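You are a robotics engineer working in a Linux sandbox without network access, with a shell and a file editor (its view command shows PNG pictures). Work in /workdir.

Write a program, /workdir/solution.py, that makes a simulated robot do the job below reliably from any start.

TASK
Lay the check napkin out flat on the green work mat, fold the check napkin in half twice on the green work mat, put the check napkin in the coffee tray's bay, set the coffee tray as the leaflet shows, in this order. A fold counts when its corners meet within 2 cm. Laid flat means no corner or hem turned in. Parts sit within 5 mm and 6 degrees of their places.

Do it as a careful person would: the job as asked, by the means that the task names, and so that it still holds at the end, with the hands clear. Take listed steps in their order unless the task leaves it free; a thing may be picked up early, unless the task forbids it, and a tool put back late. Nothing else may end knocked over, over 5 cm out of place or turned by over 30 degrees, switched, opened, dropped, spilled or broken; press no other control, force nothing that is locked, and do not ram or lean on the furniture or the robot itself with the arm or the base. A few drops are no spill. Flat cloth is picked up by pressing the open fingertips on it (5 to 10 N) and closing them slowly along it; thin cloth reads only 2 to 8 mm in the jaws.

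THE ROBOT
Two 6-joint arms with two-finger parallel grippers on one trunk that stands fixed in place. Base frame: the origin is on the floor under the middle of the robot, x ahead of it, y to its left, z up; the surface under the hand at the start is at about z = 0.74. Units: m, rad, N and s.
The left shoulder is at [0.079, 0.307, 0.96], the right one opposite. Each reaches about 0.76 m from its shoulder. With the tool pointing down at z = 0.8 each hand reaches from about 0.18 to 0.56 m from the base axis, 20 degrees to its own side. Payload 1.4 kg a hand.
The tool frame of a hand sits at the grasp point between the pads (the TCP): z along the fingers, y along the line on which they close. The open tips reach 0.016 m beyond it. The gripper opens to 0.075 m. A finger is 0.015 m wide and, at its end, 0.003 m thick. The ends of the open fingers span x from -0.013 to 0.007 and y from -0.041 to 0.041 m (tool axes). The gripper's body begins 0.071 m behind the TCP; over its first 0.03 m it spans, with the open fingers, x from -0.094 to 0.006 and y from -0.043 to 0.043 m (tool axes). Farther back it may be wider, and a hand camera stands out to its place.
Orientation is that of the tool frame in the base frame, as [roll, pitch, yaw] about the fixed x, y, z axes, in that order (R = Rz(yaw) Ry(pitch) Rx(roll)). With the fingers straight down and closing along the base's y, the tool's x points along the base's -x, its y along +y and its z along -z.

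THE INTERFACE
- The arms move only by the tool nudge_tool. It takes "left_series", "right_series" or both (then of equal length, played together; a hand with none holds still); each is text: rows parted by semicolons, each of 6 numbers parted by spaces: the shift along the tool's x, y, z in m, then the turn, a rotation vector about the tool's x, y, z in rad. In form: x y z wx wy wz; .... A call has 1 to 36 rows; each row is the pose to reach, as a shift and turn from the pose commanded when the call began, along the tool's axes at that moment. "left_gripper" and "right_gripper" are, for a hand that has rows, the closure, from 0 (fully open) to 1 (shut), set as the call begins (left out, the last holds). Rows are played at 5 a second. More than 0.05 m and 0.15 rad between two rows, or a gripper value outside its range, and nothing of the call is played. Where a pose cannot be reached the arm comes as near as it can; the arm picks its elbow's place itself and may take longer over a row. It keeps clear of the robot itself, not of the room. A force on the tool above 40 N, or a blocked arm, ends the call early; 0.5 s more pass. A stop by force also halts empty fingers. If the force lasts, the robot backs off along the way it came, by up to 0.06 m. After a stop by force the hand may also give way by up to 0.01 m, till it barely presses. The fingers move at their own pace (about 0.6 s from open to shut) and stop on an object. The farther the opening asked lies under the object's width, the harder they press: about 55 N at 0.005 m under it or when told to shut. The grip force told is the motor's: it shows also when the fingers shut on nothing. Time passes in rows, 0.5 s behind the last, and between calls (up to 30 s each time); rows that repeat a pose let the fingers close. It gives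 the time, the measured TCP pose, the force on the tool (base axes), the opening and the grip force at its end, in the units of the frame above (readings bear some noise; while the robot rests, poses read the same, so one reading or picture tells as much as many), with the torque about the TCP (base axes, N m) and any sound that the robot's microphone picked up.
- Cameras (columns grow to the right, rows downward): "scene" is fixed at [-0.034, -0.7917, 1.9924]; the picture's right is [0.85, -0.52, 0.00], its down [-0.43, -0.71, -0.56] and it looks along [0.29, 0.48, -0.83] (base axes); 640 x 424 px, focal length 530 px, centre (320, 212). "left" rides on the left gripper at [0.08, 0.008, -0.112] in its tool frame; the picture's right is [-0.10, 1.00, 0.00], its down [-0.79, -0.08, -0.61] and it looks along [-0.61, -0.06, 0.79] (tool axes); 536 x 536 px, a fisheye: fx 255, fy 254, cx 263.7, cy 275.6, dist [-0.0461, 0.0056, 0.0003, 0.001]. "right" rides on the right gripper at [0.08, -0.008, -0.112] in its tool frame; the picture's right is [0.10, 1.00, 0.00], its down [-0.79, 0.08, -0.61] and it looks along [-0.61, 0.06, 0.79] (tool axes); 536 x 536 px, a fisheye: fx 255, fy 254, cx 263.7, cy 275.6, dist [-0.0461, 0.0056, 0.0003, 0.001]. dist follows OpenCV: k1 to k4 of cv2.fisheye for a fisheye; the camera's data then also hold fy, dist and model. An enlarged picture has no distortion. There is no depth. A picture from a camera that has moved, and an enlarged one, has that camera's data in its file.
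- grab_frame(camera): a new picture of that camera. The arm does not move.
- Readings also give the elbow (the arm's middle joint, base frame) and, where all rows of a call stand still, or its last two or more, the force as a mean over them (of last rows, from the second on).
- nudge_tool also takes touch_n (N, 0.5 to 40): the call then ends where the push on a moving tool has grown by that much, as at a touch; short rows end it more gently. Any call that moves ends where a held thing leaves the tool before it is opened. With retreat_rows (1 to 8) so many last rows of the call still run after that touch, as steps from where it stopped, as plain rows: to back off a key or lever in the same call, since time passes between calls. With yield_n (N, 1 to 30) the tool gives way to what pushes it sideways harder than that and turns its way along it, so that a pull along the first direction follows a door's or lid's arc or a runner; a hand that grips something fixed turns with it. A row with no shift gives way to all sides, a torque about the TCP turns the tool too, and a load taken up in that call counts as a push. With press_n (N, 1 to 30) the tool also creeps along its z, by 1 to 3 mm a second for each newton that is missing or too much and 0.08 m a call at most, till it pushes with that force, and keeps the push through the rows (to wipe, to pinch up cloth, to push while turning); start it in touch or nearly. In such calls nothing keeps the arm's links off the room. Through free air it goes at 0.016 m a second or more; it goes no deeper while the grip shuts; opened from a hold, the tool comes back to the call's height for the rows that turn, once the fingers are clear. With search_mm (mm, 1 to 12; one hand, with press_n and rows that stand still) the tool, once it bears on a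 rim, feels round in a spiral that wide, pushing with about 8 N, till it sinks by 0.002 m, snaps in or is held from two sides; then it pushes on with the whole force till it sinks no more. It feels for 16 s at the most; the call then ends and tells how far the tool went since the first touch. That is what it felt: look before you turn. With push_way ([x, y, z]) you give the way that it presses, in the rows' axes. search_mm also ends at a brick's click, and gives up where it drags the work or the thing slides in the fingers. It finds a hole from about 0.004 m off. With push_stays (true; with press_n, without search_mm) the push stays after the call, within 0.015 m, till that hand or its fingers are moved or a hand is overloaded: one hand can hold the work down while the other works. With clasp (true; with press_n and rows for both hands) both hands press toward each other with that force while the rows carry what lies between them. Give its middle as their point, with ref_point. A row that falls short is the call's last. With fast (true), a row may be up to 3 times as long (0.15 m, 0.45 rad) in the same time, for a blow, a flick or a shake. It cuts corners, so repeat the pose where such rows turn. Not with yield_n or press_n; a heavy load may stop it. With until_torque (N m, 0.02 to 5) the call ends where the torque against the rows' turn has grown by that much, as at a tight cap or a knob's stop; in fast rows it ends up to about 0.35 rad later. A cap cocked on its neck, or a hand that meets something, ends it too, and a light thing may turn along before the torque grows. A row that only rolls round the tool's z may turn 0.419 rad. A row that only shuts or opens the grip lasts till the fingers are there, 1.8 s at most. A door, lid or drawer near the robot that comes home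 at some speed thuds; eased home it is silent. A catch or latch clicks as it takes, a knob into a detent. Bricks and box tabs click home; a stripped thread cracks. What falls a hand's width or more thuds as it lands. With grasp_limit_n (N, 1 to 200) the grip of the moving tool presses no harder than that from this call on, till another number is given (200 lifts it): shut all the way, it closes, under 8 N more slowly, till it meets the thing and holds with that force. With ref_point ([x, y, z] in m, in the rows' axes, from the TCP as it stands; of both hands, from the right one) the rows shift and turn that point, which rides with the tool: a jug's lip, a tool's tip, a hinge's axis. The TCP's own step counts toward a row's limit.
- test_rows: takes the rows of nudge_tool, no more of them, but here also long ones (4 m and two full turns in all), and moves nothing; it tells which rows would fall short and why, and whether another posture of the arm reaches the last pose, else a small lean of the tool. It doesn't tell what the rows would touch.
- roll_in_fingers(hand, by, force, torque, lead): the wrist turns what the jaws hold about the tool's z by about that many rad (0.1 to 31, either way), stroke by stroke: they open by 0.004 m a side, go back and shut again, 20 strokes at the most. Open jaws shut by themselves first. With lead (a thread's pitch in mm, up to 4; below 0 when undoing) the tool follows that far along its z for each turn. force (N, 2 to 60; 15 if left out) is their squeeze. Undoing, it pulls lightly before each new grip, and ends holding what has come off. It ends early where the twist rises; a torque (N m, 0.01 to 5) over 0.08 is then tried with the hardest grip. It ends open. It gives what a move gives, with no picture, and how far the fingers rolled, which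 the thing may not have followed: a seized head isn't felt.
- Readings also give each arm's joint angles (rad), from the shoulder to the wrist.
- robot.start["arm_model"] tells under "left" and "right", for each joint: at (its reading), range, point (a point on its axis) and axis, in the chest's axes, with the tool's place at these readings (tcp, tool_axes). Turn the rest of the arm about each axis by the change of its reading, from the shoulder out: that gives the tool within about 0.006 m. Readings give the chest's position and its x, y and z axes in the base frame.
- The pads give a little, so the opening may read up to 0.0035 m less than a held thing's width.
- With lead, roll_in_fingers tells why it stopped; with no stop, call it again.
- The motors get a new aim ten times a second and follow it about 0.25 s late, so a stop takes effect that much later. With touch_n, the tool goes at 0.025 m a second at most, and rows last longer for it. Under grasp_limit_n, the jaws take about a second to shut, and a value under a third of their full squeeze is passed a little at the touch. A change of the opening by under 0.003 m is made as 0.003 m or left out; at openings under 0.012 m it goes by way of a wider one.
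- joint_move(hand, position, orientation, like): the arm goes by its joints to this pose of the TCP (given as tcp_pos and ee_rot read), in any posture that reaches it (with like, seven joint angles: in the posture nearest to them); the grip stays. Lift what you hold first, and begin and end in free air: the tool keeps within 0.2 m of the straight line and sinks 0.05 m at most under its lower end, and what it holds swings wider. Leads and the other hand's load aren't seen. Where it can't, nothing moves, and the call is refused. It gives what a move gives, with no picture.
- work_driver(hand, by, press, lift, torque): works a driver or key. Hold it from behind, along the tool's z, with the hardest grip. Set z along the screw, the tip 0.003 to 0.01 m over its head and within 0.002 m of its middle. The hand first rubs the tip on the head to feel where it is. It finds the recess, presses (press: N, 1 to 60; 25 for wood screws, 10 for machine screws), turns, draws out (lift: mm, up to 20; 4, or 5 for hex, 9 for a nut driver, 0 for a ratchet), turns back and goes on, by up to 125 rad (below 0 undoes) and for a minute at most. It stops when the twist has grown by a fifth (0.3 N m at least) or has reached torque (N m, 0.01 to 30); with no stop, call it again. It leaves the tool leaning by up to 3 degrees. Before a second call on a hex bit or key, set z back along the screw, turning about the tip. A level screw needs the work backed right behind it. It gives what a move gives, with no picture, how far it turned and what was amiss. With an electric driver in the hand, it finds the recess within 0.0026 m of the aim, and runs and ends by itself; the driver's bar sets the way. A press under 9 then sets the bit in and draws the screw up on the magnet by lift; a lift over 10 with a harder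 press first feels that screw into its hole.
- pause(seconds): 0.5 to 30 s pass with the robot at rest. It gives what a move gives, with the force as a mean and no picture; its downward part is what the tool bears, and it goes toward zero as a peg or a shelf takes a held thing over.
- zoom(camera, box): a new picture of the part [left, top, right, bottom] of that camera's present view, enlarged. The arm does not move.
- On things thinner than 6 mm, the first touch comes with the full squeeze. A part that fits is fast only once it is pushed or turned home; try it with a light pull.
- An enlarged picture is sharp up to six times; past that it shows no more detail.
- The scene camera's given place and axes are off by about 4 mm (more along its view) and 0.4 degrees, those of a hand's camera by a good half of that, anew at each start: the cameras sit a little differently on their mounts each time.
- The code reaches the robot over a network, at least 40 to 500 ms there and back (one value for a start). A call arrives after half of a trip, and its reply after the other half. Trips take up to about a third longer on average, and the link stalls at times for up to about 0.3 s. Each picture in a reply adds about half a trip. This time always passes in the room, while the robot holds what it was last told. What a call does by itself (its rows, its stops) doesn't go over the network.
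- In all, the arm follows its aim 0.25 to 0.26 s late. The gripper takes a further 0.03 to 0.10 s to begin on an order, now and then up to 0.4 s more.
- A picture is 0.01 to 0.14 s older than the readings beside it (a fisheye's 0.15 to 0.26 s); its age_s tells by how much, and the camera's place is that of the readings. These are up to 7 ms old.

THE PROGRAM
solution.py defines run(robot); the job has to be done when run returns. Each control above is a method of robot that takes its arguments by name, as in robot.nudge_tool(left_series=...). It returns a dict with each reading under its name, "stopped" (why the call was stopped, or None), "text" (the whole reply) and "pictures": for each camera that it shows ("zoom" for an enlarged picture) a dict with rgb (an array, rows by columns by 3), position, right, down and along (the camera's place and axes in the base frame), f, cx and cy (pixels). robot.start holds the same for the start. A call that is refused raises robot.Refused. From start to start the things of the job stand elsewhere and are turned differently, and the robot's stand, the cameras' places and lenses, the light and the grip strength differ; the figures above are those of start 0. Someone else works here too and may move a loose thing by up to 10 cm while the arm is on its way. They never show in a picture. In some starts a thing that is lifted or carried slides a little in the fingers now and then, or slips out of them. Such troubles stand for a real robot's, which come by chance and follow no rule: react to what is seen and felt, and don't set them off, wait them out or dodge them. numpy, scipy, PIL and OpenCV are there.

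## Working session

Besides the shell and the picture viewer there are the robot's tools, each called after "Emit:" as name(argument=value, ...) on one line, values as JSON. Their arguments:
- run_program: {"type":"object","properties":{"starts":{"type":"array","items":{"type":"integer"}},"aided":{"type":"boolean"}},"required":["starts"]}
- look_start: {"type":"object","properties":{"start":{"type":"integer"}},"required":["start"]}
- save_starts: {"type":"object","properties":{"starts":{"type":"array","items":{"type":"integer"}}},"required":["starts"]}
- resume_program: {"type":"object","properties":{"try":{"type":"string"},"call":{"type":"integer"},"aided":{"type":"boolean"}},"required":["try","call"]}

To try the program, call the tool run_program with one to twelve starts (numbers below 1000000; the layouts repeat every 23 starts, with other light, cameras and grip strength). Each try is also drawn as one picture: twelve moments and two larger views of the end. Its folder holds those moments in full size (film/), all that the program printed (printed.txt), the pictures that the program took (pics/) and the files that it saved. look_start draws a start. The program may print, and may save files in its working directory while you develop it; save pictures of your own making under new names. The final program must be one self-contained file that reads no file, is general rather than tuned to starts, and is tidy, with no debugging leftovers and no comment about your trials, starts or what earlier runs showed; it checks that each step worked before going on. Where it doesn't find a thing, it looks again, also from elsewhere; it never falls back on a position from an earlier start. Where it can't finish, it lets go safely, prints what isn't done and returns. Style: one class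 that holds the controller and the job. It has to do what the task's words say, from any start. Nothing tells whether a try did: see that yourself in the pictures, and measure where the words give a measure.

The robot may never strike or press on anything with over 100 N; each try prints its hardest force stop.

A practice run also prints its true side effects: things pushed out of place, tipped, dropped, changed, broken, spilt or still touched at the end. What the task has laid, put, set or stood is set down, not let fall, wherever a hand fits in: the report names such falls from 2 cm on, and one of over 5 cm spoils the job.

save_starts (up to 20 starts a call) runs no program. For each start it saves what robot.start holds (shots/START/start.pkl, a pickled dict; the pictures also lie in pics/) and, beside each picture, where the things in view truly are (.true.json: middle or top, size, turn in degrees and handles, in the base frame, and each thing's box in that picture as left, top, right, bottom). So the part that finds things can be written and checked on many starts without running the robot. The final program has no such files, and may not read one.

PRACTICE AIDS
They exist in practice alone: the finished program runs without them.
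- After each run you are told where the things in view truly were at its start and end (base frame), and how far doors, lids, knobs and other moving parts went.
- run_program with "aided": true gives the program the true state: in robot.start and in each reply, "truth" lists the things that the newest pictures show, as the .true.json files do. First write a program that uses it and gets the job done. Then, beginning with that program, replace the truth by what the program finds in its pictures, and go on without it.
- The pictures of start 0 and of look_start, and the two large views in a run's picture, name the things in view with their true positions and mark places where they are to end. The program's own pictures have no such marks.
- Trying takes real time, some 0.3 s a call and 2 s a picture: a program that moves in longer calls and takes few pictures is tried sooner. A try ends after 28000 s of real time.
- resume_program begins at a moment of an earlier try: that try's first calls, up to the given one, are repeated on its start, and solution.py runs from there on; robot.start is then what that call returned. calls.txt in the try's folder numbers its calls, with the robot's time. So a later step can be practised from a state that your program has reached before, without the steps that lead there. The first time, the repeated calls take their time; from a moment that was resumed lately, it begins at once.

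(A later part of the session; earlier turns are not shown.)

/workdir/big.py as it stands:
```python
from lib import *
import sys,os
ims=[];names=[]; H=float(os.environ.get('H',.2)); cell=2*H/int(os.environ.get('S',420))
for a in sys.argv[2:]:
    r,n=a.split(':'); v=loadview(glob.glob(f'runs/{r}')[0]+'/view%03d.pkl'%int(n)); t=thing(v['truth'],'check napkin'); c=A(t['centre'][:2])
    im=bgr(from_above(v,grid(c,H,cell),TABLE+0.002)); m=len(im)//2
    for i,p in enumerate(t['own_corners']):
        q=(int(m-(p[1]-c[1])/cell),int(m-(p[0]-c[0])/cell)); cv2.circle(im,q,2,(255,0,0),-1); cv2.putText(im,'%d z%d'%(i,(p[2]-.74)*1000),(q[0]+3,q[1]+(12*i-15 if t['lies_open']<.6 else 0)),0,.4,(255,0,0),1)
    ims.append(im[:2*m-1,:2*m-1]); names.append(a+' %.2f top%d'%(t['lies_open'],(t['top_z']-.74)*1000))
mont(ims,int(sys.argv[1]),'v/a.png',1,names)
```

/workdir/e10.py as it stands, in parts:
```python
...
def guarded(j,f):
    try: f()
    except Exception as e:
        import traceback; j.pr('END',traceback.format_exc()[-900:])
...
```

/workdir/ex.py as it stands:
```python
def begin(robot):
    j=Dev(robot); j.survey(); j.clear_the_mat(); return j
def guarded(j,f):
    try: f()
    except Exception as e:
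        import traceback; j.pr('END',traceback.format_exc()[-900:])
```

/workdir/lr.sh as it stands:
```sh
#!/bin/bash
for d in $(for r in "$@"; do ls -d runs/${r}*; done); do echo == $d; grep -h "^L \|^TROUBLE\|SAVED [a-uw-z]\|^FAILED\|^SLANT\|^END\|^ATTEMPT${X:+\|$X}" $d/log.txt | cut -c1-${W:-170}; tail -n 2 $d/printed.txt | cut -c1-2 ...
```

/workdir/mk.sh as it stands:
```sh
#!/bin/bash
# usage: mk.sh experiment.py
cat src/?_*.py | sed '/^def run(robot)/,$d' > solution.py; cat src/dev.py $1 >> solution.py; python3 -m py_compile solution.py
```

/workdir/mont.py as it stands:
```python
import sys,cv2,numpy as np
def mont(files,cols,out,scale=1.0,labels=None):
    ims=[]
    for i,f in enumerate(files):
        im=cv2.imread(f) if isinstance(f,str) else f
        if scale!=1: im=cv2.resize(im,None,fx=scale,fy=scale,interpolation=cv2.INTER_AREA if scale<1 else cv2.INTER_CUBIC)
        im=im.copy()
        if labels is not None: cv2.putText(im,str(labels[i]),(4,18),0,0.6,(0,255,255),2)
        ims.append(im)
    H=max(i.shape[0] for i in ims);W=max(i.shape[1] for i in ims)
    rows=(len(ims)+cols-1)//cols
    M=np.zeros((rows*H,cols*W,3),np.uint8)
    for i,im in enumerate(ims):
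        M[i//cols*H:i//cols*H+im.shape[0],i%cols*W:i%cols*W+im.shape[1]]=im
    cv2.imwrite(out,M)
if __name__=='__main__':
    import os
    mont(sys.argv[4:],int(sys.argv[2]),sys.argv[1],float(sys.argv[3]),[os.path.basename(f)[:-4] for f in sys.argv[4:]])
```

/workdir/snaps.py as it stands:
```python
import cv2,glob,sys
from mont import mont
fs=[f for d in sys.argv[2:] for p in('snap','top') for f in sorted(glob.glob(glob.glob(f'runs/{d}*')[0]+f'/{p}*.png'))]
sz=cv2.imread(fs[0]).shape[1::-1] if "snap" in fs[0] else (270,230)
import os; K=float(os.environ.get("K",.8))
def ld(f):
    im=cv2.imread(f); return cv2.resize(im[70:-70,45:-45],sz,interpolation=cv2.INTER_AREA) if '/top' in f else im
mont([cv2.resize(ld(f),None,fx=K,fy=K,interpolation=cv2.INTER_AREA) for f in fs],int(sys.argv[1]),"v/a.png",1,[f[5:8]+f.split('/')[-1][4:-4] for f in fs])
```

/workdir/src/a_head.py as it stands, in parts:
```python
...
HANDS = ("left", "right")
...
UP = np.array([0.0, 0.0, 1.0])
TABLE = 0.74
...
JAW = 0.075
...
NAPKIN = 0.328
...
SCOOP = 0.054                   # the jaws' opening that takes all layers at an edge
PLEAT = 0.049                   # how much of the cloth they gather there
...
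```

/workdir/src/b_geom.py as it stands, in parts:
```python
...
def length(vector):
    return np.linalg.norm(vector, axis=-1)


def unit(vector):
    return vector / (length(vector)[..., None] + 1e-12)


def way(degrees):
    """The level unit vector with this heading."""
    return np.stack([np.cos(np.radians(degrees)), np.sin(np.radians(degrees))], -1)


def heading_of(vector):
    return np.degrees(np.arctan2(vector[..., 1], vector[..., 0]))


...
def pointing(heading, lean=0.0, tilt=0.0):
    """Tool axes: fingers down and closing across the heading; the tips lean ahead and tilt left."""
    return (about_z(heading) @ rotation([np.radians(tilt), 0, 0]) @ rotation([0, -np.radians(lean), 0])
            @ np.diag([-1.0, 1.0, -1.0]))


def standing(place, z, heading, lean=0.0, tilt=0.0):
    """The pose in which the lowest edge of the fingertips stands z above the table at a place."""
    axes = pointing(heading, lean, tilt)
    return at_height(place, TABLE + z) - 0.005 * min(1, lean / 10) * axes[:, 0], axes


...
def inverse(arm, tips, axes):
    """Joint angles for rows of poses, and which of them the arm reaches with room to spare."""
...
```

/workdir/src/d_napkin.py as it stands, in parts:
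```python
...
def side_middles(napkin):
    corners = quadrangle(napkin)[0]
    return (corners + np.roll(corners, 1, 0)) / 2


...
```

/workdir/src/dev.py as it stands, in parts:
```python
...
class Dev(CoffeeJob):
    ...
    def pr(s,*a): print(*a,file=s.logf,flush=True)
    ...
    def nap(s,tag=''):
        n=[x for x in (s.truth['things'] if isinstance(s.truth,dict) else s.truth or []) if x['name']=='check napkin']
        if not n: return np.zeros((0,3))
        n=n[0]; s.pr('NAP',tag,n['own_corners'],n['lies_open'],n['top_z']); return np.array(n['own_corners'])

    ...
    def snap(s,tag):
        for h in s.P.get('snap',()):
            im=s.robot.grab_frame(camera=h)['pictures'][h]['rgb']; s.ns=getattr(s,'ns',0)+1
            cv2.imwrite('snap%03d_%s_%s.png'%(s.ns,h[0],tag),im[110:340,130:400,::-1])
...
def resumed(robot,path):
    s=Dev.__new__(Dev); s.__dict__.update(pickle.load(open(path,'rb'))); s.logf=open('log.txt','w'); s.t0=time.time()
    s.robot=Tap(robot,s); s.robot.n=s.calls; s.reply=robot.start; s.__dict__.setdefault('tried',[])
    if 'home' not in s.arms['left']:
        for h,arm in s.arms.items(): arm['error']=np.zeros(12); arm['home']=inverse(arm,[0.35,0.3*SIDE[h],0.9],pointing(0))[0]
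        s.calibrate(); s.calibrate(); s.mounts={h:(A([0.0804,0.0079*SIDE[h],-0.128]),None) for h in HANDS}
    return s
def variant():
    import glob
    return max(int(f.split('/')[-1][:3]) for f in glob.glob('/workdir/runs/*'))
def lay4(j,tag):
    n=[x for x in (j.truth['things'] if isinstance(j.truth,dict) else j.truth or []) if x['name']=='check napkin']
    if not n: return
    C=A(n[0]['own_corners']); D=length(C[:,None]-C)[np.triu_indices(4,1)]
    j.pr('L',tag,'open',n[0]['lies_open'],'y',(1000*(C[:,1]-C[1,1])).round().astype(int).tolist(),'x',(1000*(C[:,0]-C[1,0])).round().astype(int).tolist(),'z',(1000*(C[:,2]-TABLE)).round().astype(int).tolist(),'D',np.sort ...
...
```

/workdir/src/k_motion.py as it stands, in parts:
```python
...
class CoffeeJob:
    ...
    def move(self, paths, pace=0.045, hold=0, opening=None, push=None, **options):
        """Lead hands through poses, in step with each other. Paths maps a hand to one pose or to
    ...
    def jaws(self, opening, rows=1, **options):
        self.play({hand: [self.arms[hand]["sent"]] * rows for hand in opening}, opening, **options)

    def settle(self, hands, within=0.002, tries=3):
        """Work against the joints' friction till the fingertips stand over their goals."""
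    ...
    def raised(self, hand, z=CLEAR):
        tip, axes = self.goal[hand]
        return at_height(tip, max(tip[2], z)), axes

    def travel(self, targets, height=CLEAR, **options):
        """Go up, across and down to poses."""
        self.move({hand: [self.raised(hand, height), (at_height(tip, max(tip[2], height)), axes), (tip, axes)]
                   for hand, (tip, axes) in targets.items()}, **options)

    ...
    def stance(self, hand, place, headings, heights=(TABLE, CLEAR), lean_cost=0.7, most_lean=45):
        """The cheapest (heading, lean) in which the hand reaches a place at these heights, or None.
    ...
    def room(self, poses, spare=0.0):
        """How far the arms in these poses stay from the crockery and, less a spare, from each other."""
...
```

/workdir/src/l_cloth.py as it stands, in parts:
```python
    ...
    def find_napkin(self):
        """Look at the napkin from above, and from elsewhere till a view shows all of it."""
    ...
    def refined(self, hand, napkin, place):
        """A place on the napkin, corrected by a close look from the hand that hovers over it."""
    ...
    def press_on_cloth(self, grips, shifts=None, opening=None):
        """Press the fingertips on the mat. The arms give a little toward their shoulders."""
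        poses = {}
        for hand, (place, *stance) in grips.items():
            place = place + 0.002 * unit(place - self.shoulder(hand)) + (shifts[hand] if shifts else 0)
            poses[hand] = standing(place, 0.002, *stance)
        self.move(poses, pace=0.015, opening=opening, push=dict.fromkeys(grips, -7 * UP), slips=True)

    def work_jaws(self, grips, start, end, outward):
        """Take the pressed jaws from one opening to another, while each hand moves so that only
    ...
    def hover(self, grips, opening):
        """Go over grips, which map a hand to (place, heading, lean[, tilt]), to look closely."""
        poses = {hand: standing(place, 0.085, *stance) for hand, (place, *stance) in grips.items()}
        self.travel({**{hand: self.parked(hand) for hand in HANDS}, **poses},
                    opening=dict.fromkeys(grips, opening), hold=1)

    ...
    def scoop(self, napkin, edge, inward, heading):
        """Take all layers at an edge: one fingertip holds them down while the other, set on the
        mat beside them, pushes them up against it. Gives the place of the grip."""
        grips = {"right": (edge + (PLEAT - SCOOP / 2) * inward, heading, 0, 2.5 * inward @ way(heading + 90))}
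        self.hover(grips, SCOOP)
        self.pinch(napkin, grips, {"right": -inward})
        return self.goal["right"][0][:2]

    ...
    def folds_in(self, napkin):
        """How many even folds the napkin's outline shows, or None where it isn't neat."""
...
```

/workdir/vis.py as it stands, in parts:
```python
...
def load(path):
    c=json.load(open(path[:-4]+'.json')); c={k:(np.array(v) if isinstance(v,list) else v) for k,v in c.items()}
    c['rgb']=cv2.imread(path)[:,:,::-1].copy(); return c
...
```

View /workdir/v/a.png

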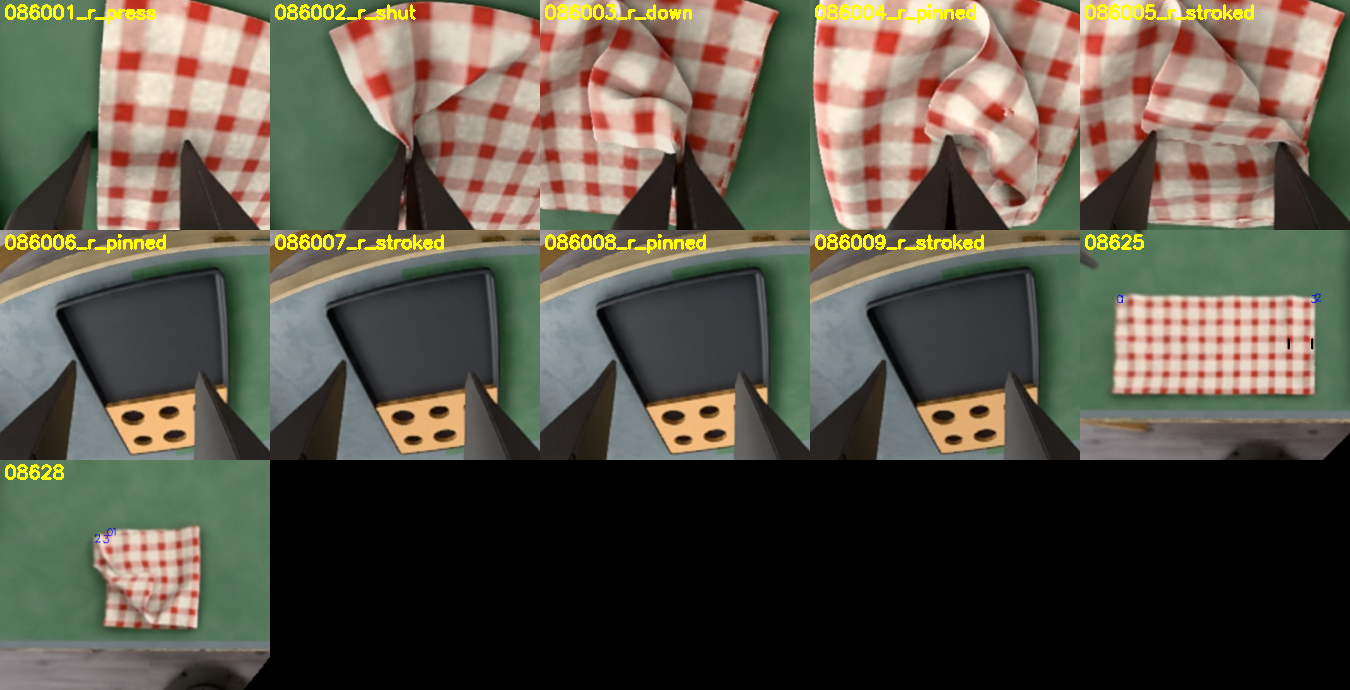

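```bash
cd /workdir; cp -r src src_bak5
cat > e.py <<'E'
def fold2(j,napkin,tilt=55,z=.013,mode='A'):
    hand="right"
    end,start=sorted(side_middles(napkin),key=lambda m:m[1])[::3]
    across=unit(end-start); heading=heading_of(start-end)-90
    landing=end-(PLEAT+.002)*across
    j.hover({hand:(landing,heading)},SCOOP); landing=j.refined(hand,napkin,landing)
    grip=j.scoop(napkin,start,across,heading); radius=length(landing-grip)/2
    j.move({hand:[standing(grip+(1-np.cos(a))/2*(landing-grip),z+.85*radius*np.sin(a)**1.3,heading,0,tilt*np.clip(np.degrees(a)/100-.6,0,1))
        for a in np.radians([15,35,60,90,120,145,165,180])]},pace=.02)
    j.snap('down'); j.lay4('down'); j.nap('down')
    tip,axes=j.goal[hand]; up=axes[:,1]*np.sign(axes[2,1]); ac=np.r_[across,0]
    j.jaws({hand:.016}); j.lay4('ajar')
    if mode=='A':
        j.move({hand:(tip+.017*up,axes)},opening={hand:.05},hold=1); j.snap('open'); j.lay4('open')
        j.move({hand:[(tip+.017*up+.03*ac+.004*UP,axes),(tip+.017*up+.065*ac+.03*UP,axes)]},pace=.015)
    else:
        j.move({hand:(tip-.07*axes[:,2],axes)},pace=.015)
    j.snap('out'); j.lay4('out'); j.nap('out')
    j.napkin_at=end-NAPKIN/4*across
def run(robot):
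    v=variant()
    j=resumed(robot,'/workdir/runs/082_start1/state_v24.pkl'); j.P={'snap':('right',)}
    def f():
        n=j.find_napkin(); j.lay4('start')
        fold2(j,n,mode='A' if v==87 else 'B')
        j.folds_in(j.find_napkin()); j.lay4('end')
    guarded(j,f)
E
cat ex.py e.py > e10.py; ./mk.sh e10.py
cat > t40.py <<'E'
from lib import *
s=pickle.load(open('runs/082_start1/state_v24.pkl','rb')); arm=s['arms']['right']
for x in (.37,.42):
  for y in (-.17,-.25):
    for t in (40,55,70):
        q,ok=inverse(arm,[x,y,.753],pointing(0,0,t)); print(x,y,t,ok,np.degrees(q).round())
print(np.degrees(arm['low']),np.degrees(arm['high']))
E
python3 t40.py
```

```text
0.37 -0.17 40 [ True] [[  2.  39. 116.  22.  49.   3.]]
0.37 -0.17 55 [ True] [[ -3.  47. 113.  23.  35.  -6.]]
0.37 -0.17 70 [ True] [[ -7.  57. 105.  34.  21. -19.]]
0.37 -0.25 40 [ True] [[-11.  42. 110.  35.  50. -14.]]
0.37 -0.25 55 [ True] [[-16.  52. 102.  46.  38. -27.]]
0.37 -0.25 70 [ True] [[-20.  66.  89.  66.  27. -46.]]
0.42 -0.17 40 [ True] [[  2.  47. 101.  30.  49.   3.]]
0.42 -0.17 55 [ True] [[-3. 53. 98. 31. 35. -5.]]
0.42 -0.17 70 [ True] [[ -6.  63.  90.  42.  20. -17.]]
0.42 -0.25 40 [ True] [[-10.  50.  95.  42.  50. -12.]]
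0.42 -0.25 55 [ True] [[-14.  59.  87.  52.  37. -24.]]
0.42 -0.25 70 [ True] [[-17.  72.  72.  73.  26. -42.]]
[-142.2706  -82.2704   27.7833  -82.2704    7.7298 -114.5623] [167.2704 112.2705 169.2706  83.9893 172.2706 114.5623]
```

Emit:
resume_program(try="082_start1", call=163, aided=true)

```text
start 1: the program ran to its end; ended at 283 s after 30 calls; force stops 0; side effects: none; picture: runs/087_start1/film.png
truly, at the start (base frame, m): check napkin middle [0.481, 0.035, 0.763], its own corners [[0.52, 0.163, 0.743], [0.489, 0.046, 0.74], [0.372, -0.06, 0.741], [0.527, 0.026, 0.751]], 20% lying open; green work mat top [0.52, 0.05, 0.74], turned 0.0 degrees; coffee tray's bay top [0.424, -0.297, 0.746], turned -101.0 degrees; coffee tray middle [0.517, -0.315, 0.75], turned -101.0 degrees; blue coffee beaker middle [0.371, 0.426, 0.771], turned -97.0 degrees; blue coffee beaker middle [0.444, 0.331, 0.771], turned -97.0 degrees; cream pourer middle [0.529, 0.32, 0.778], turned -97.0 degrees; small tumbler middle [0.54, 0.404, 0.782], turned -97.0 degrees; small tumbler middle [0.613, 0.309, 0.782], turned -97.0 degrees; yellow sugar pot middle [0.456, 0.415, 0.77], turned -97.0 degrees; sugar pot lid middle [0.36, 0.342, 0.759], turned -97.0 degrees; crockery tray middle [0.492, 0.367, 0.746], turned -97.0 degrees
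truly, at the end (base frame, m): check napkin middle [0.379, -0.141, 0.743], its own corners [[0.448, -0.147, 0.745], [0.448, -0.173, 0.764], [0.458, -0.225, 0.742], [0.455, -0.22, 0.741]], 26% lying open; green work mat top [0.52, 0.05, 0.74], turned 0.0 degrees; coffee tray's bay top [0.4, -0.446, 0.746], turned -89.0 degrees; coffee tray middle [0.495, -0.444, 0.75], turned -89.0 degrees; blue coffee beaker middle [0.371, 0.426, 0.771], turned -97.0 degrees; blue coffee beaker middle [0.444, 0.331, 0.771], turned -97.0 degrees; cream pourer middle [0.529, 0.32, 0.778], turned -97.0 degrees; small tumbler middle [0.54, 0.404, 0.782], turned -97.0 degrees; small tumbler middle [0.613, 0.309, 0.782], turned -97.0 degrees; yellow sugar pot middle [0.456, 0.415, 0.77], turned -97.0 degrees; sugar pot lid middle [0.36, 0.342, 0.759], turned -97.0 degrees; crockery tray middle [0.492, 0.367, 0.746], turned -97.0 degrees
```

Emit:
resume_program(try="082_start1", call=163, aided=true)

```text
start 1: the program ran to its end; ended at 279 s after 28 calls; force stops 0; side effects: none; picture: runs/088_start1/film.png
truly, at the start (base frame, m): check napkin middle [0.481, 0.035, 0.763], its own corners [[0.52, 0.163, 0.743], [0.489, 0.046, 0.74], [0.372, -0.06, 0.741], [0.527, 0.026, 0.751]], 20% lying open; green work mat top [0.52, 0.05, 0.74], turned 0.0 degrees; coffee tray's bay top [0.424, -0.297, 0.746], turned -101.0 degrees; coffee tray middle [0.517, -0.315, 0.75], turned -101.0 degrees; blue coffee beaker middle [0.371, 0.426, 0.771], turned -97.0 degrees; blue coffee beaker middle [0.444, 0.331, 0.771], turned -97.0 degrees; cream pourer middle [0.529, 0.32, 0.778], turned -97.0 degrees; small tumbler middle [0.54, 0.404, 0.782], turned -97.0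 degrees; small tumbler middle [0.613, 0.309, 0.782], turned -97.0 degrees; yellow sugar pot middle [0.456, 0.415, 0.77], turned -97.0 degrees; sugar pot lid middle [0.36, 0.342, 0.759], turned -97.0 degrees; crockery tray middle [0.492, 0.367, 0.746], turned -97.0 degrees
truly, at the end (base frame, m): check napkin middle [0.379, -0.14, 0.743], its own corners [[0.452, -0.157, 0.748], [0.447, -0.177, 0.769], [0.457, -0.223, 0.742], [0.455, -0.218, 0.741]], 25% lying open; green work mat top [0.52, 0.05, 0.74], turned 0.0 degrees; coffee tray's bay top [0.4, -0.446, 0.746], turned -89.0 degrees; coffee tray middle [0.495, -0.444, 0.75], turned -89.0 degrees; blue coffee beaker middle [0.371, 0.426, 0.771], turned -97.0 degrees; blue coffee beaker middle [0.444, 0.331, 0.771], turned -97.0 degrees; cream pourer middle [0.529, 0.32, 0.778], turned -97.0 degrees; small tumbler middle [0.54, 0.404, 0.782], turned -97.0 degrees; small tumbler middle [0.613, 0.309, 0.782], turned -97.0 degrees; yellow sugar pot middle [0.456, 0.415, 0.77], turned -97.0 degrees; sugar pot lid middle [0.36, 0.342, 0.759], turned -97.0 degrees; crockery tray middle [0.492, 0.367, 0.746], turned -97.0 degrees
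```

```bash
cd /workdir; X='^QUAD\|^NAP' W=200 ./lr.sh 087 088; K=1 python3 snaps.py 7 087 088
```

```text
== runs/087_start1
NAP look [[0.455, 0.109, 0.741], [0.456, 0.105, 0.741], [0.458, -0.229, 0.742], [0.455, -0.223, 0.741]] 0.51 0.749
L start open 0.51 y [4, 0, -334, -328] x [-1, 0, 2, -1] z [1, 1, 2, 1] D [4, 7, 328, 332, 334, 338] top 9 hz 299 t 244.8
L down open 0.25 y [36, 0, -52, -47] x [-17, 0, 6, 4] z [4, 27, 2, 1] D [5, 46, 54, 58, 86, 91] top 40 hz 11 t 270.4
NAP down [[0.434, -0.137, 0.744], [0.451, -0.173, 0.767], [0.457, -0.225, 0.742], [0.455, -0.22, 0.741]] 0.25 0.78
L ajar open 0.26 y [26, 0, -51, -46] x [-4, 0, 4, 1] z [5, 19, 3, 2] D [6, 30, 49, 54, 72, 77] top 30 hz 11 t 276.2
L open open 0.26 y [26, 0, -53, -48] x [-4, 0, 4, 1] z [5, 19, 2, 1] D [6, 30, 51, 56, 74, 79] top 30 hz 29 t 277.2
L out open 0.26 y [26, 0, -52, -47] x [0, 0, 10, 7] z [5, 24, 2, 1] D [6, 32, 53, 57, 73, 79] top 35 hz 57 t 279.2
NAP out [[0.448, -0.147, 0.745], [0.448, -0.173, 0.764], [0.458, -0.225, 0.742], [0.455, -0.22, 0.741]] 0.26 0.775
NAP look [[0.448, -0.147, 0.745], [0.448, -0.173, 0.764], [0.458, -0.225, 0.742], [0.455, -0.22, 0.741]] 0.26 0.775
QUAD area 0.27 [[0.296, -0.22], [0.466, -0.22], [0.463, -0.052], [0.296, -0.052]] short [0.002 0.007 0.002 0.003] stray 0.004 sides [0.167 0.168 0.168 0.171]
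L end open 0.26 y [26, 0, -52, -47] x [0, 0, 10, 7] z [5, 24, 2, 1] D [6, 32, 53, 57, 73, 79] top 35 hz 299 t 282.4
== runs/088_start1
NAP look [[0.455, 0.109, 0.741], [0.456, 0.105, 0.741], [0.458, -0.229, 0.742], [0.455, -0.223, 0.741]] 0.51 0.749
L start open 0.51 y [4, 0, -334, -328] x [-1, 0, 2, -1] z [1, 1, 2, 1] D [4, 7, 328, 332, 334, 338] top 9 hz 300 t 244.8
L down open 0.25 y [17, 0, -48, -43] x [-4, 0, 6, 4] z [30, 28, 3, 1] D [6, 18, 51, 54, 67, 71] top 46 hz 11 t 272.2
NAP down [[0.447, -0.158, 0.77], [0.451, -0.175, 0.768], [0.457, -0.223, 0.743], [0.455, -0.218, 0.741]] 0.25 0.786
L ajar open 0.25 y [23, 0, -40, -35] x [0, 0, 3, 1] z [8, 27, 3, 1] D [6, 30, 44, 47, 58, 63] top 29 hz 12 t 273.6
L out open 0.25 y [20, 0, -46, -41] x [5, 0, 10, 8] z [8, 29, 2, 1] D [5, 29, 50, 54, 61, 66] top 36 hz 52 t 275.3
NAP out [[0.452, -0.157, 0.748], [0.447, -0.177, 0.769], [0.457, -0.223, 0.742], [0.455, -0.218, 0.741]] 0.25 0.776
NAP look [[0.452, -0.157, 0.748], [0.447, -0.177, 0.769], [0.457, -0.223, 0.742], [0.455, -0.218, 0.741]] 0.25 0.776
QUAD area 0.27 [[0.298, -0.216], [0.462, -0.219], [0.466, -0.048], [0.295, -0.048]] short [0.001 0.002 0.004 0.005] stray 0.007 sides [0.163 0.167 0.171 0.171]
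L end open 0.25 y [20, 0, -46, -41] x [5, 0, 10, 8] z [8, 29, 2, 1] D [5, 29, 50, 54, 61, 66] top 36 hz 299 t 278.5
```

View /workdir/v/a.png

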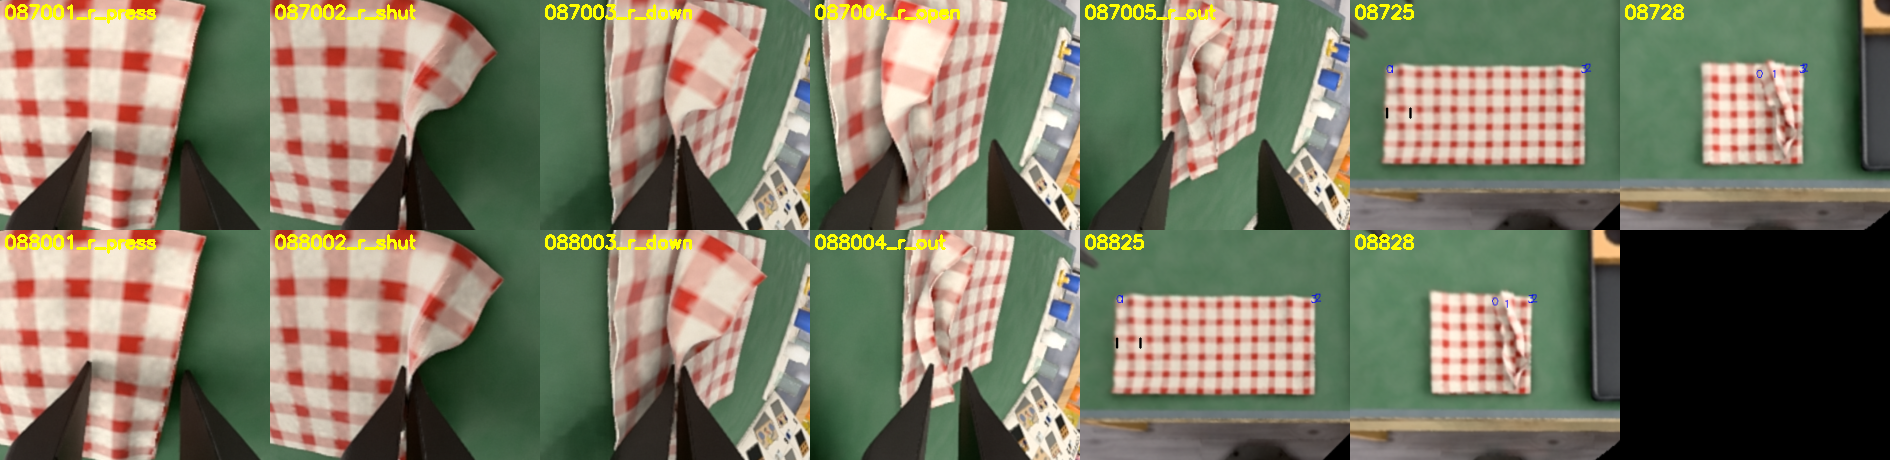

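```bash
cd /workdir; H=.11 S=500 python3 big.py 3 087_start1:28 088_start1:28 082_start4:33; cp v/a.png v/b.png; python3 - <<'E'
import cv2,numpy as np
from mont import mont
fs=['runs/087_start1/snap003_r_down.png','runs/087_start1/snap004_r_open.png','runs/087_start1/snap005_r_out.png']
mont([cv2.resize(cv2.imread(f),None,fx=2,fy=2,interpolation=cv2.INTER_CUBIC) for f in fs],3,'v/c.png',1,['down','open','out'])
a,b=cv2.imread('v/b.png'),cv2.imread('v/c.png'); W=max(a.shape[1],b.shape[1])
cv2.imwrite('v/a.png',np.vstack([np.pad(r,((0,0),(0,W-r.shape[1]),(0,0))) for r in (a,b)]))
E
```

```text
(no output)
```

View /workdir/v/a.png

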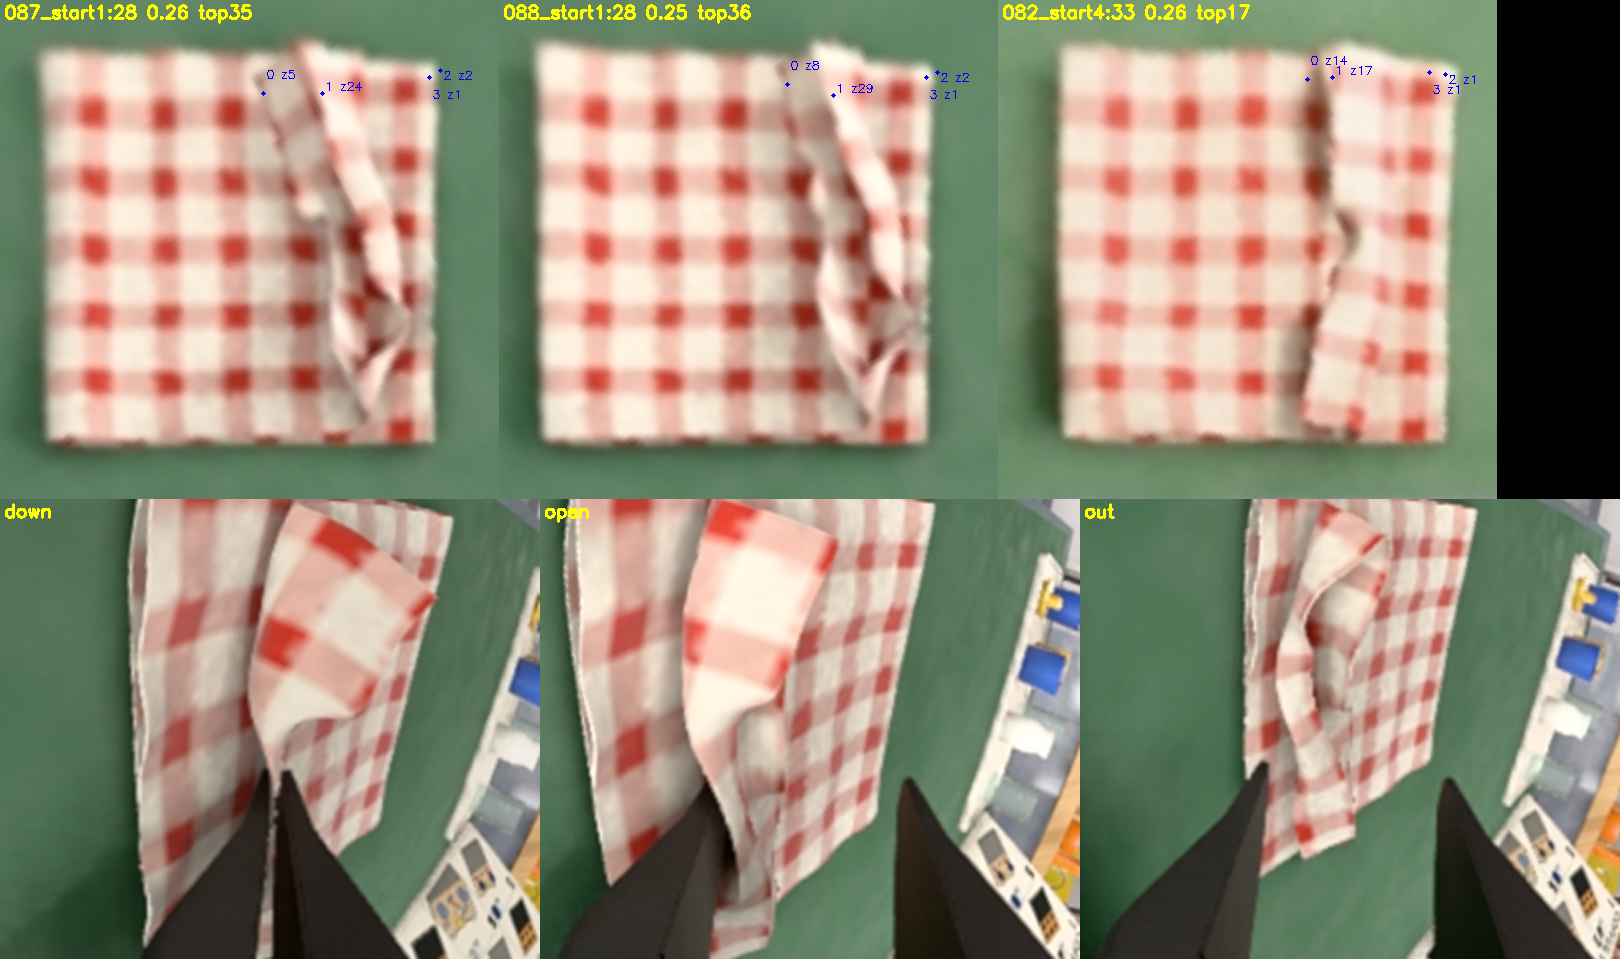

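```bash
cd /workdir; cat > e.py <<'E'
def fold2(j,napkin,tilt=55,z=.013):
    hand="right"
    end,start=sorted(side_middles(napkin),key=lambda m:m[1])[::3]
    across=unit(end-start); heading=heading_of(start-end)-90
    landing=end-(PLEAT+.002)*across
    j.hover({hand:(landing,heading)},SCOOP); landing=j.refined(hand,napkin,landing)
    grip=j.scoop(napkin,start,across,heading); radius=length(landing-grip)/2
    j.move({hand:[standing(grip+(1-np.cos(a))/2*(landing-grip),z+.85*radius*np.sin(a)**1.3,heading,0,tilt*np.clip(np.degrees(a)/100-.6,0,1))
        for a in np.radians([15,35,60,90,120,145,165,180])]},pace=.02)
    tip,axes=j.goal[hand]
    j.jaws({hand:.016})
    j.move({hand:(tip-.07*axes[:,2]+.02*UP,axes)},pace=.02)
    j.lay4('out')
    j.napkin_at=end-NAPKIN/4*across
    return landing+(PLEAT+.002)*across,across,heading
def stroke(j,start,across,heading,tilt):
    h='right'; stance=j.stance(h,start+.035*across,[(heading,0)],(TABLE,TABLE+.06)); stance=(*stance,-tilt)
    j.travel({h:standing(start,.035,*stance)},TABLE+.06,opening={h:0}); j.settle([h],within=.003,tries=1)
    j.press_on_cloth({h:(start,*stance)}); j.snap('pinned')
    j.work_jaws({h:(start,*stance)},0,.074,{h:across}); j.snap('stroked')
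    j.move({h:j.raised(h,TABLE+.06)}); j.lay4('stroked')
def plough(j,end,aside,across,heading,z=-.002,back=.09):
    line=end+aside*way(heading); pin=line-.143*across
    P=lambda z:standing(pin,z,heading,0,-45)
    T=lambda s,z:standing(line+(s+.0375)*across,z+.004,heading,0,-6)
    j.pr('L room',j.room({'left':P(0),'right':T(-back,0)}),j.room({'left':P(.03),'right':T(-back,.05)}))
    j.travel({'left':P(.03),'right':T(-back,.05)},TABLE+.06,opening={'left':0,'right':JAW})
    j.move({'left':P(.003)},pace=.015,push={'left':-9*UP})
    j.move({'right':[T(-back,.02),T(-back,z)]},pace=.015); j.snap('set')
    j.move({'right':T(-.03,z)},pace=.012); j.snap('mid')
    j.move({'right':T(.012,z)},pace=.012); j.snap('end')
    j.move({h:j.raised(h,TABLE+.06) for h in HANDS}); j.lay4('ploughed')
def run(robot):
    v=variant()
    j=resumed(robot,'/workdir/runs/082_start1/state_v24.pkl'); j.P={}
    def f():
        n=j.find_napkin(); j.lay4('start')
        end,across,heading=fold2(j,n); j.P={'snap':('right',)}
        if v==89:
            for back,aside in((.088,.05),(.07,0),(.065,-.055)): stroke(j,end-back*across+aside*way(heading),across,heading,3.5)
        else:
            for aside in (.05,-.04): plough(j,end,aside,across,heading)
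        j.folds_in(j.find_napkin()); j.lay4('end')
    guarded(j,f)
E
cat ex.py e.py > e10.py; ./mk.sh e10.py
```

```text
(no output)
```

Emit:
resume_program(try="082_start1", call=163, aided=true)

```text
start 1: the program ran to its end; ended at 313 s after 51 calls; force stops 0; side effects: none; picture: runs/089_start1/film.png
truly, at the start (base frame, m): check napkin middle [0.481, 0.035, 0.763], its own corners [[0.52, 0.163, 0.743], [0.489, 0.046, 0.74], [0.372, -0.06, 0.741], [0.527, 0.026, 0.751]], 20% lying open; green work mat top [0.52, 0.05, 0.74], turned 0.0 degrees; coffee tray's bay top [0.424, -0.297, 0.746], turned -101.0 degrees; coffee tray middle [0.517, -0.315, 0.75], turned -101.0 degrees; blue coffee beaker middle [0.371, 0.426, 0.771], turned -97.0 degrees; blue coffee beaker middle [0.444, 0.331, 0.771], turned -97.0 degrees; cream pourer middle [0.529, 0.32, 0.778], turned -97.0 degrees; small tumbler middle [0.54, 0.404, 0.782], turned -97.0 degrees; small tumbler middle [0.613, 0.309, 0.782], turned -97.0 degrees; yellow sugar pot middle [0.456, 0.415, 0.77], turned -97.0 degrees; sugar pot lid middle [0.36, 0.342, 0.759], turned -97.0 degrees; crockery tray middle [0.492, 0.367, 0.746], turned -97.0 degrees
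truly, at the end (base frame, m): check napkin middle [0.38, -0.112, 0.742], its own corners [[0.456, -0.186, 0.754], [0.459, -0.192, 0.745], [0.458, -0.194, 0.742], [0.456, -0.189, 0.741]], 26% lying open; green work mat top [0.52, 0.05, 0.74], turned 0.0 degrees; coffee tray's bay top [0.4, -0.446, 0.746], turned -89.0 degrees; coffee tray middle [0.495, -0.444, 0.75], turned -89.0 degrees; blue coffee beaker middle [0.371, 0.426, 0.771], turned -97.0 degrees; blue coffee beaker middle [0.444, 0.331, 0.771], turned -97.0 degrees; cream pourer middle [0.529, 0.32, 0.778], turned -97.0 degrees; small tumbler middle [0.54, 0.404, 0.782], turned -97.0 degrees; small tumbler middle [0.613, 0.309, 0.782], turned -97.0 degrees; yellow sugar pot middle [0.456, 0.415, 0.77], turned -97.0 degrees; sugar pot lid middle [0.36, 0.342, 0.759], turned -97.0 degrees; crockery tray middle [0.492, 0.367, 0.746], turned -97.0 degrees
```

Emit:
resume_program(try="082_start1", call=163, aided=true)

```text
start 1: the program ran to its end; ended at 301 s after 42 calls; force stops 0; side effects: none; picture: runs/090_start1/film.png
truly, at the start (base frame, m): check napkin middle [0.481, 0.035, 0.763], its own corners [[0.52, 0.163, 0.743], [0.489, 0.046, 0.74], [0.372, -0.06, 0.741], [0.527, 0.026, 0.751]], 20% lying open; green work mat top [0.52, 0.05, 0.74], turned 0.0 degrees; coffee tray's bay top [0.424, -0.297, 0.746], turned -101.0 degrees; coffee tray middle [0.517, -0.315, 0.75], turned -101.0 degrees; blue coffee beaker middle [0.371, 0.426, 0.771], turned -97.0 degrees; blue coffee beaker middle [0.444, 0.331, 0.771], turned -97.0 degrees; cream pourer middle [0.529, 0.32, 0.778], turned -97.0 degrees; small tumbler middle [0.54, 0.404, 0.782], turned -97.0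 degrees; small tumbler middle [0.613, 0.309, 0.782], turned -97.0 degrees; yellow sugar pot middle [0.456, 0.415, 0.77], turned -97.0 degrees; sugar pot lid middle [0.36, 0.342, 0.759], turned -97.0 degrees; crockery tray middle [0.492, 0.367, 0.746], turned -97.0 degrees
truly, at the end (base frame, m): check napkin middle [0.377, -0.141, 0.743], its own corners [[0.453, -0.221, 0.751], [0.456, -0.224, 0.744], [0.457, -0.222, 0.742], [0.454, -0.216, 0.741]], 25% lying open; green work mat top [0.52, 0.05, 0.74], turned 0.0 degrees; coffee tray's bay top [0.4, -0.446, 0.746], turned -89.0 degrees; coffee tray middle [0.495, -0.444, 0.75], turned -89.0 degrees; blue coffee beaker middle [0.371, 0.426, 0.771], turned -97.0 degrees; blue coffee beaker middle [0.444, 0.331, 0.771], turned -97.0 degrees; cream pourer middle [0.529, 0.32, 0.778], turned -97.0 degrees; small tumbler middle [0.54, 0.404, 0.782], turned -97.0 degrees; small tumbler middle [0.613, 0.309, 0.782], turned -97.0 degrees; yellow sugar pot middle [0.456, 0.415, 0.77], turned -97.0 degrees; sugar pot lid middle [0.36, 0.342, 0.759], turned -97.0 degrees; crockery tray middle [0.492, 0.367, 0.746], turned -97.0 degrees
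```

```bash
cd /workdir; X='^QUAD\|plough' W=160 ./lr.sh 089 090; K=.9 python3 snaps.py 8 089 090
```

```text
== runs/089_start1
L start open 0.51 y [4, 0, -334, -328] x [-1, 0, 2, -1] z [1, 1, 2, 1] D [4, 7, 328, 332, 334, 338] top 9 hz 300 t 244.8
L out open 0.26 y [27, 0, -54, -49] x [-1, 0, 11, 9] z [5, 24, 2, 1] D [5, 33, 55, 59, 77, 82] top 36 hz 73 t 280.0
L stroked open 0.26 y [4, 0, -2, 3] x [-3, 0, 1, -2] z [13, 5, 2, 1] D [4, 5, 6, 9, 12, 13] top 19 hz 60 t 291.5
L stroked open 0.26 y [5, 0, -2, 3] x [-3, 0, -1, -3] z [14, 5, 2, 1] D [4, 5, 6, 11, 13, 14] top 14 hz 58 t 301.2
L stroked open 0.26 y [6, 0, -2, 3] x [-3, 0, -1, -3] z [14, 5, 2, 1] D [4, 5, 6, 11, 13, 15] top 14 hz 61 t 310.8
QUAD area 0.27 [[0.295, -0.186], [0.461, -0.189], [0.468, -0.021], [0.298, -0.018]] short [0.001 0.002 0.001 0.001] stray 0.002 sides [0.166 0.168 0.168 0.17 ]
L end open 0.26 y [6, 0, -2, 3] x [-3, 0, -1, -3] z [14, 5, 2, 1] D [4, 5, 6, 11, 13, 15] top 14 hz 301 t 313.3
== runs/090_start1
L start open 0.51 y [4, 0, -334, -328] x [-1, 0, 2, -1] z [1, 1, 2, 1] D [4, 7, 328, 332, 334, 338] top 9 hz 299 t 244.8
L out open 0.25 y [24, 0, -51, -45] x [-11, 0, 7, 5] z [4, 20, 2, 1] D [6, 31, 49, 55, 71, 77] top 27 hz 73 t 274.0
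L room 0.02749823831083989 0.030962795294102577
  plough<f c186 t 278.3 145 l [ 0.422 -0.083  0.766] err [-5.  3. -4.] F [-2.3, 1.5, 2.0] w 0.0 44.3
  plough<f c186 t 278.3 145 r [ 0.427 -0.177  0.794] err [ 1. -0. -0.] F [-0.2, -0.2, 0.5] w 0.075 0.1
  plough<f c187 t 279.7 151 l [ 0.423 -0.083  0.742] err [-4.  3. -1.] F [-2.2, 2.6, 10.6] w 0.0 44.4
  plough<f c188 t 281.3 159 r [ 0.425 -0.177  0.745] err [-1. -0.  3.] F [1.7, -0.1, 5.4] w 0.0749 0.0
  plough<f c190 t 283.1 174 r [ 0.428 -0.228  0.745] err [2. 9. 3.] F [1.8, 1.9, 2.5] w 0.075 0.1
  plough<f c192 t 284.9 188 r [ 0.426 -0.277  0.743] err [-0.  2.  1.] F [1.6, 0.2, 0.8] w 0.075 0.1
  plough<f c194 t 286.5 198 l [ 0.426 -0.088  0.801] err [-1. -1.  1.] F [-1.6, 0.1, -0.5] w 0.0 44.8
  plough<f c194 t 286.5 198 r [ 0.424 -0.28   0.8  ] err [-2. -1. -0.] F [0.6, -0.4, -0.8] w 0.075 0.0
L ploughed open 0.25 y [2, 0, 2, 7] x [-4, 0, 1, -2] z [11, 3, 1, 1] D [3, 6, 8, 9, 11, 11] top 14 hz 59 t 286.5
L room 0.027506016729453048 0.030964784916427623
  plough<f c195 t 288.4 202 l [ 0.335 -0.087  0.771] err [-2. -1.  1.] F [-1.3, 0.8, 0.3] w 0.0 44.8
  plough<f c195 t 288.4 202 r [ 0.337 -0.177  0.794] err [0. 0. 0.] F [-0.6, 0.1, 0.1] w 0.075 0.0
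  plough<f c196 t 289.8 208 l [ 0.332 -0.083  0.742] err [-5.  3. -1.] F [-0.9, 2.1, 10.9] w 0.0 44.4
  plough<f c197 t 291.5 217 r [ 0.334 -0.177  0.746] err [-2. -0.  4.] F [0.1, -1.1, 7.2] w 0.0748 0.1
  plough<f c199 t 293.3 232 r [ 0.338 -0.227  0.745] err [2. 9. 3.] F [0.7, 2.9, 0.9] w 0.075 0.0
  plough<f c201 t 294.9 247 r [ 0.338 -0.275  0.744] err [2. 4. 2.] F [1.2, 0.5, 0.3] w 0.075 0.1
  plough<f c203 t 296.3 255 l [ 0.333 -0.085  0.798] err [-4.  2. -2.] F [0.2, -0.2, -0.3] w 0.0 44.8
  plough<f c203 t 296.3 255 r [ 0.337 -0.279  0.802] err [ 0. -0.  2.] F [0.7, 0.4, -0.4] w 0.075 0.0
L ploughed open 0.25 y [3, 0, 2, 8] x [-3, 0, 1, -2] z [11, 4, 2, 1] D [3, 7, 8, 9, 10, 11] top 13 hz 62 t 296.3
QUAD area 0.27 [[0.294, -0.219], [0.459, -0.216], [0.463, -0.046], [0.294, -0.046]] short [0.004 0.001 0.005 0.004] stray 0.003 sides [0.165 0.169 0.17  0.172]
L end open 0.25 y [3, 0, 2, 8] x [-3, 0, 1, -2] z [11, 4, 2, 1] D [3, 7, 8, 9, 10, 11] top 13 hz 299 t 300.5
```

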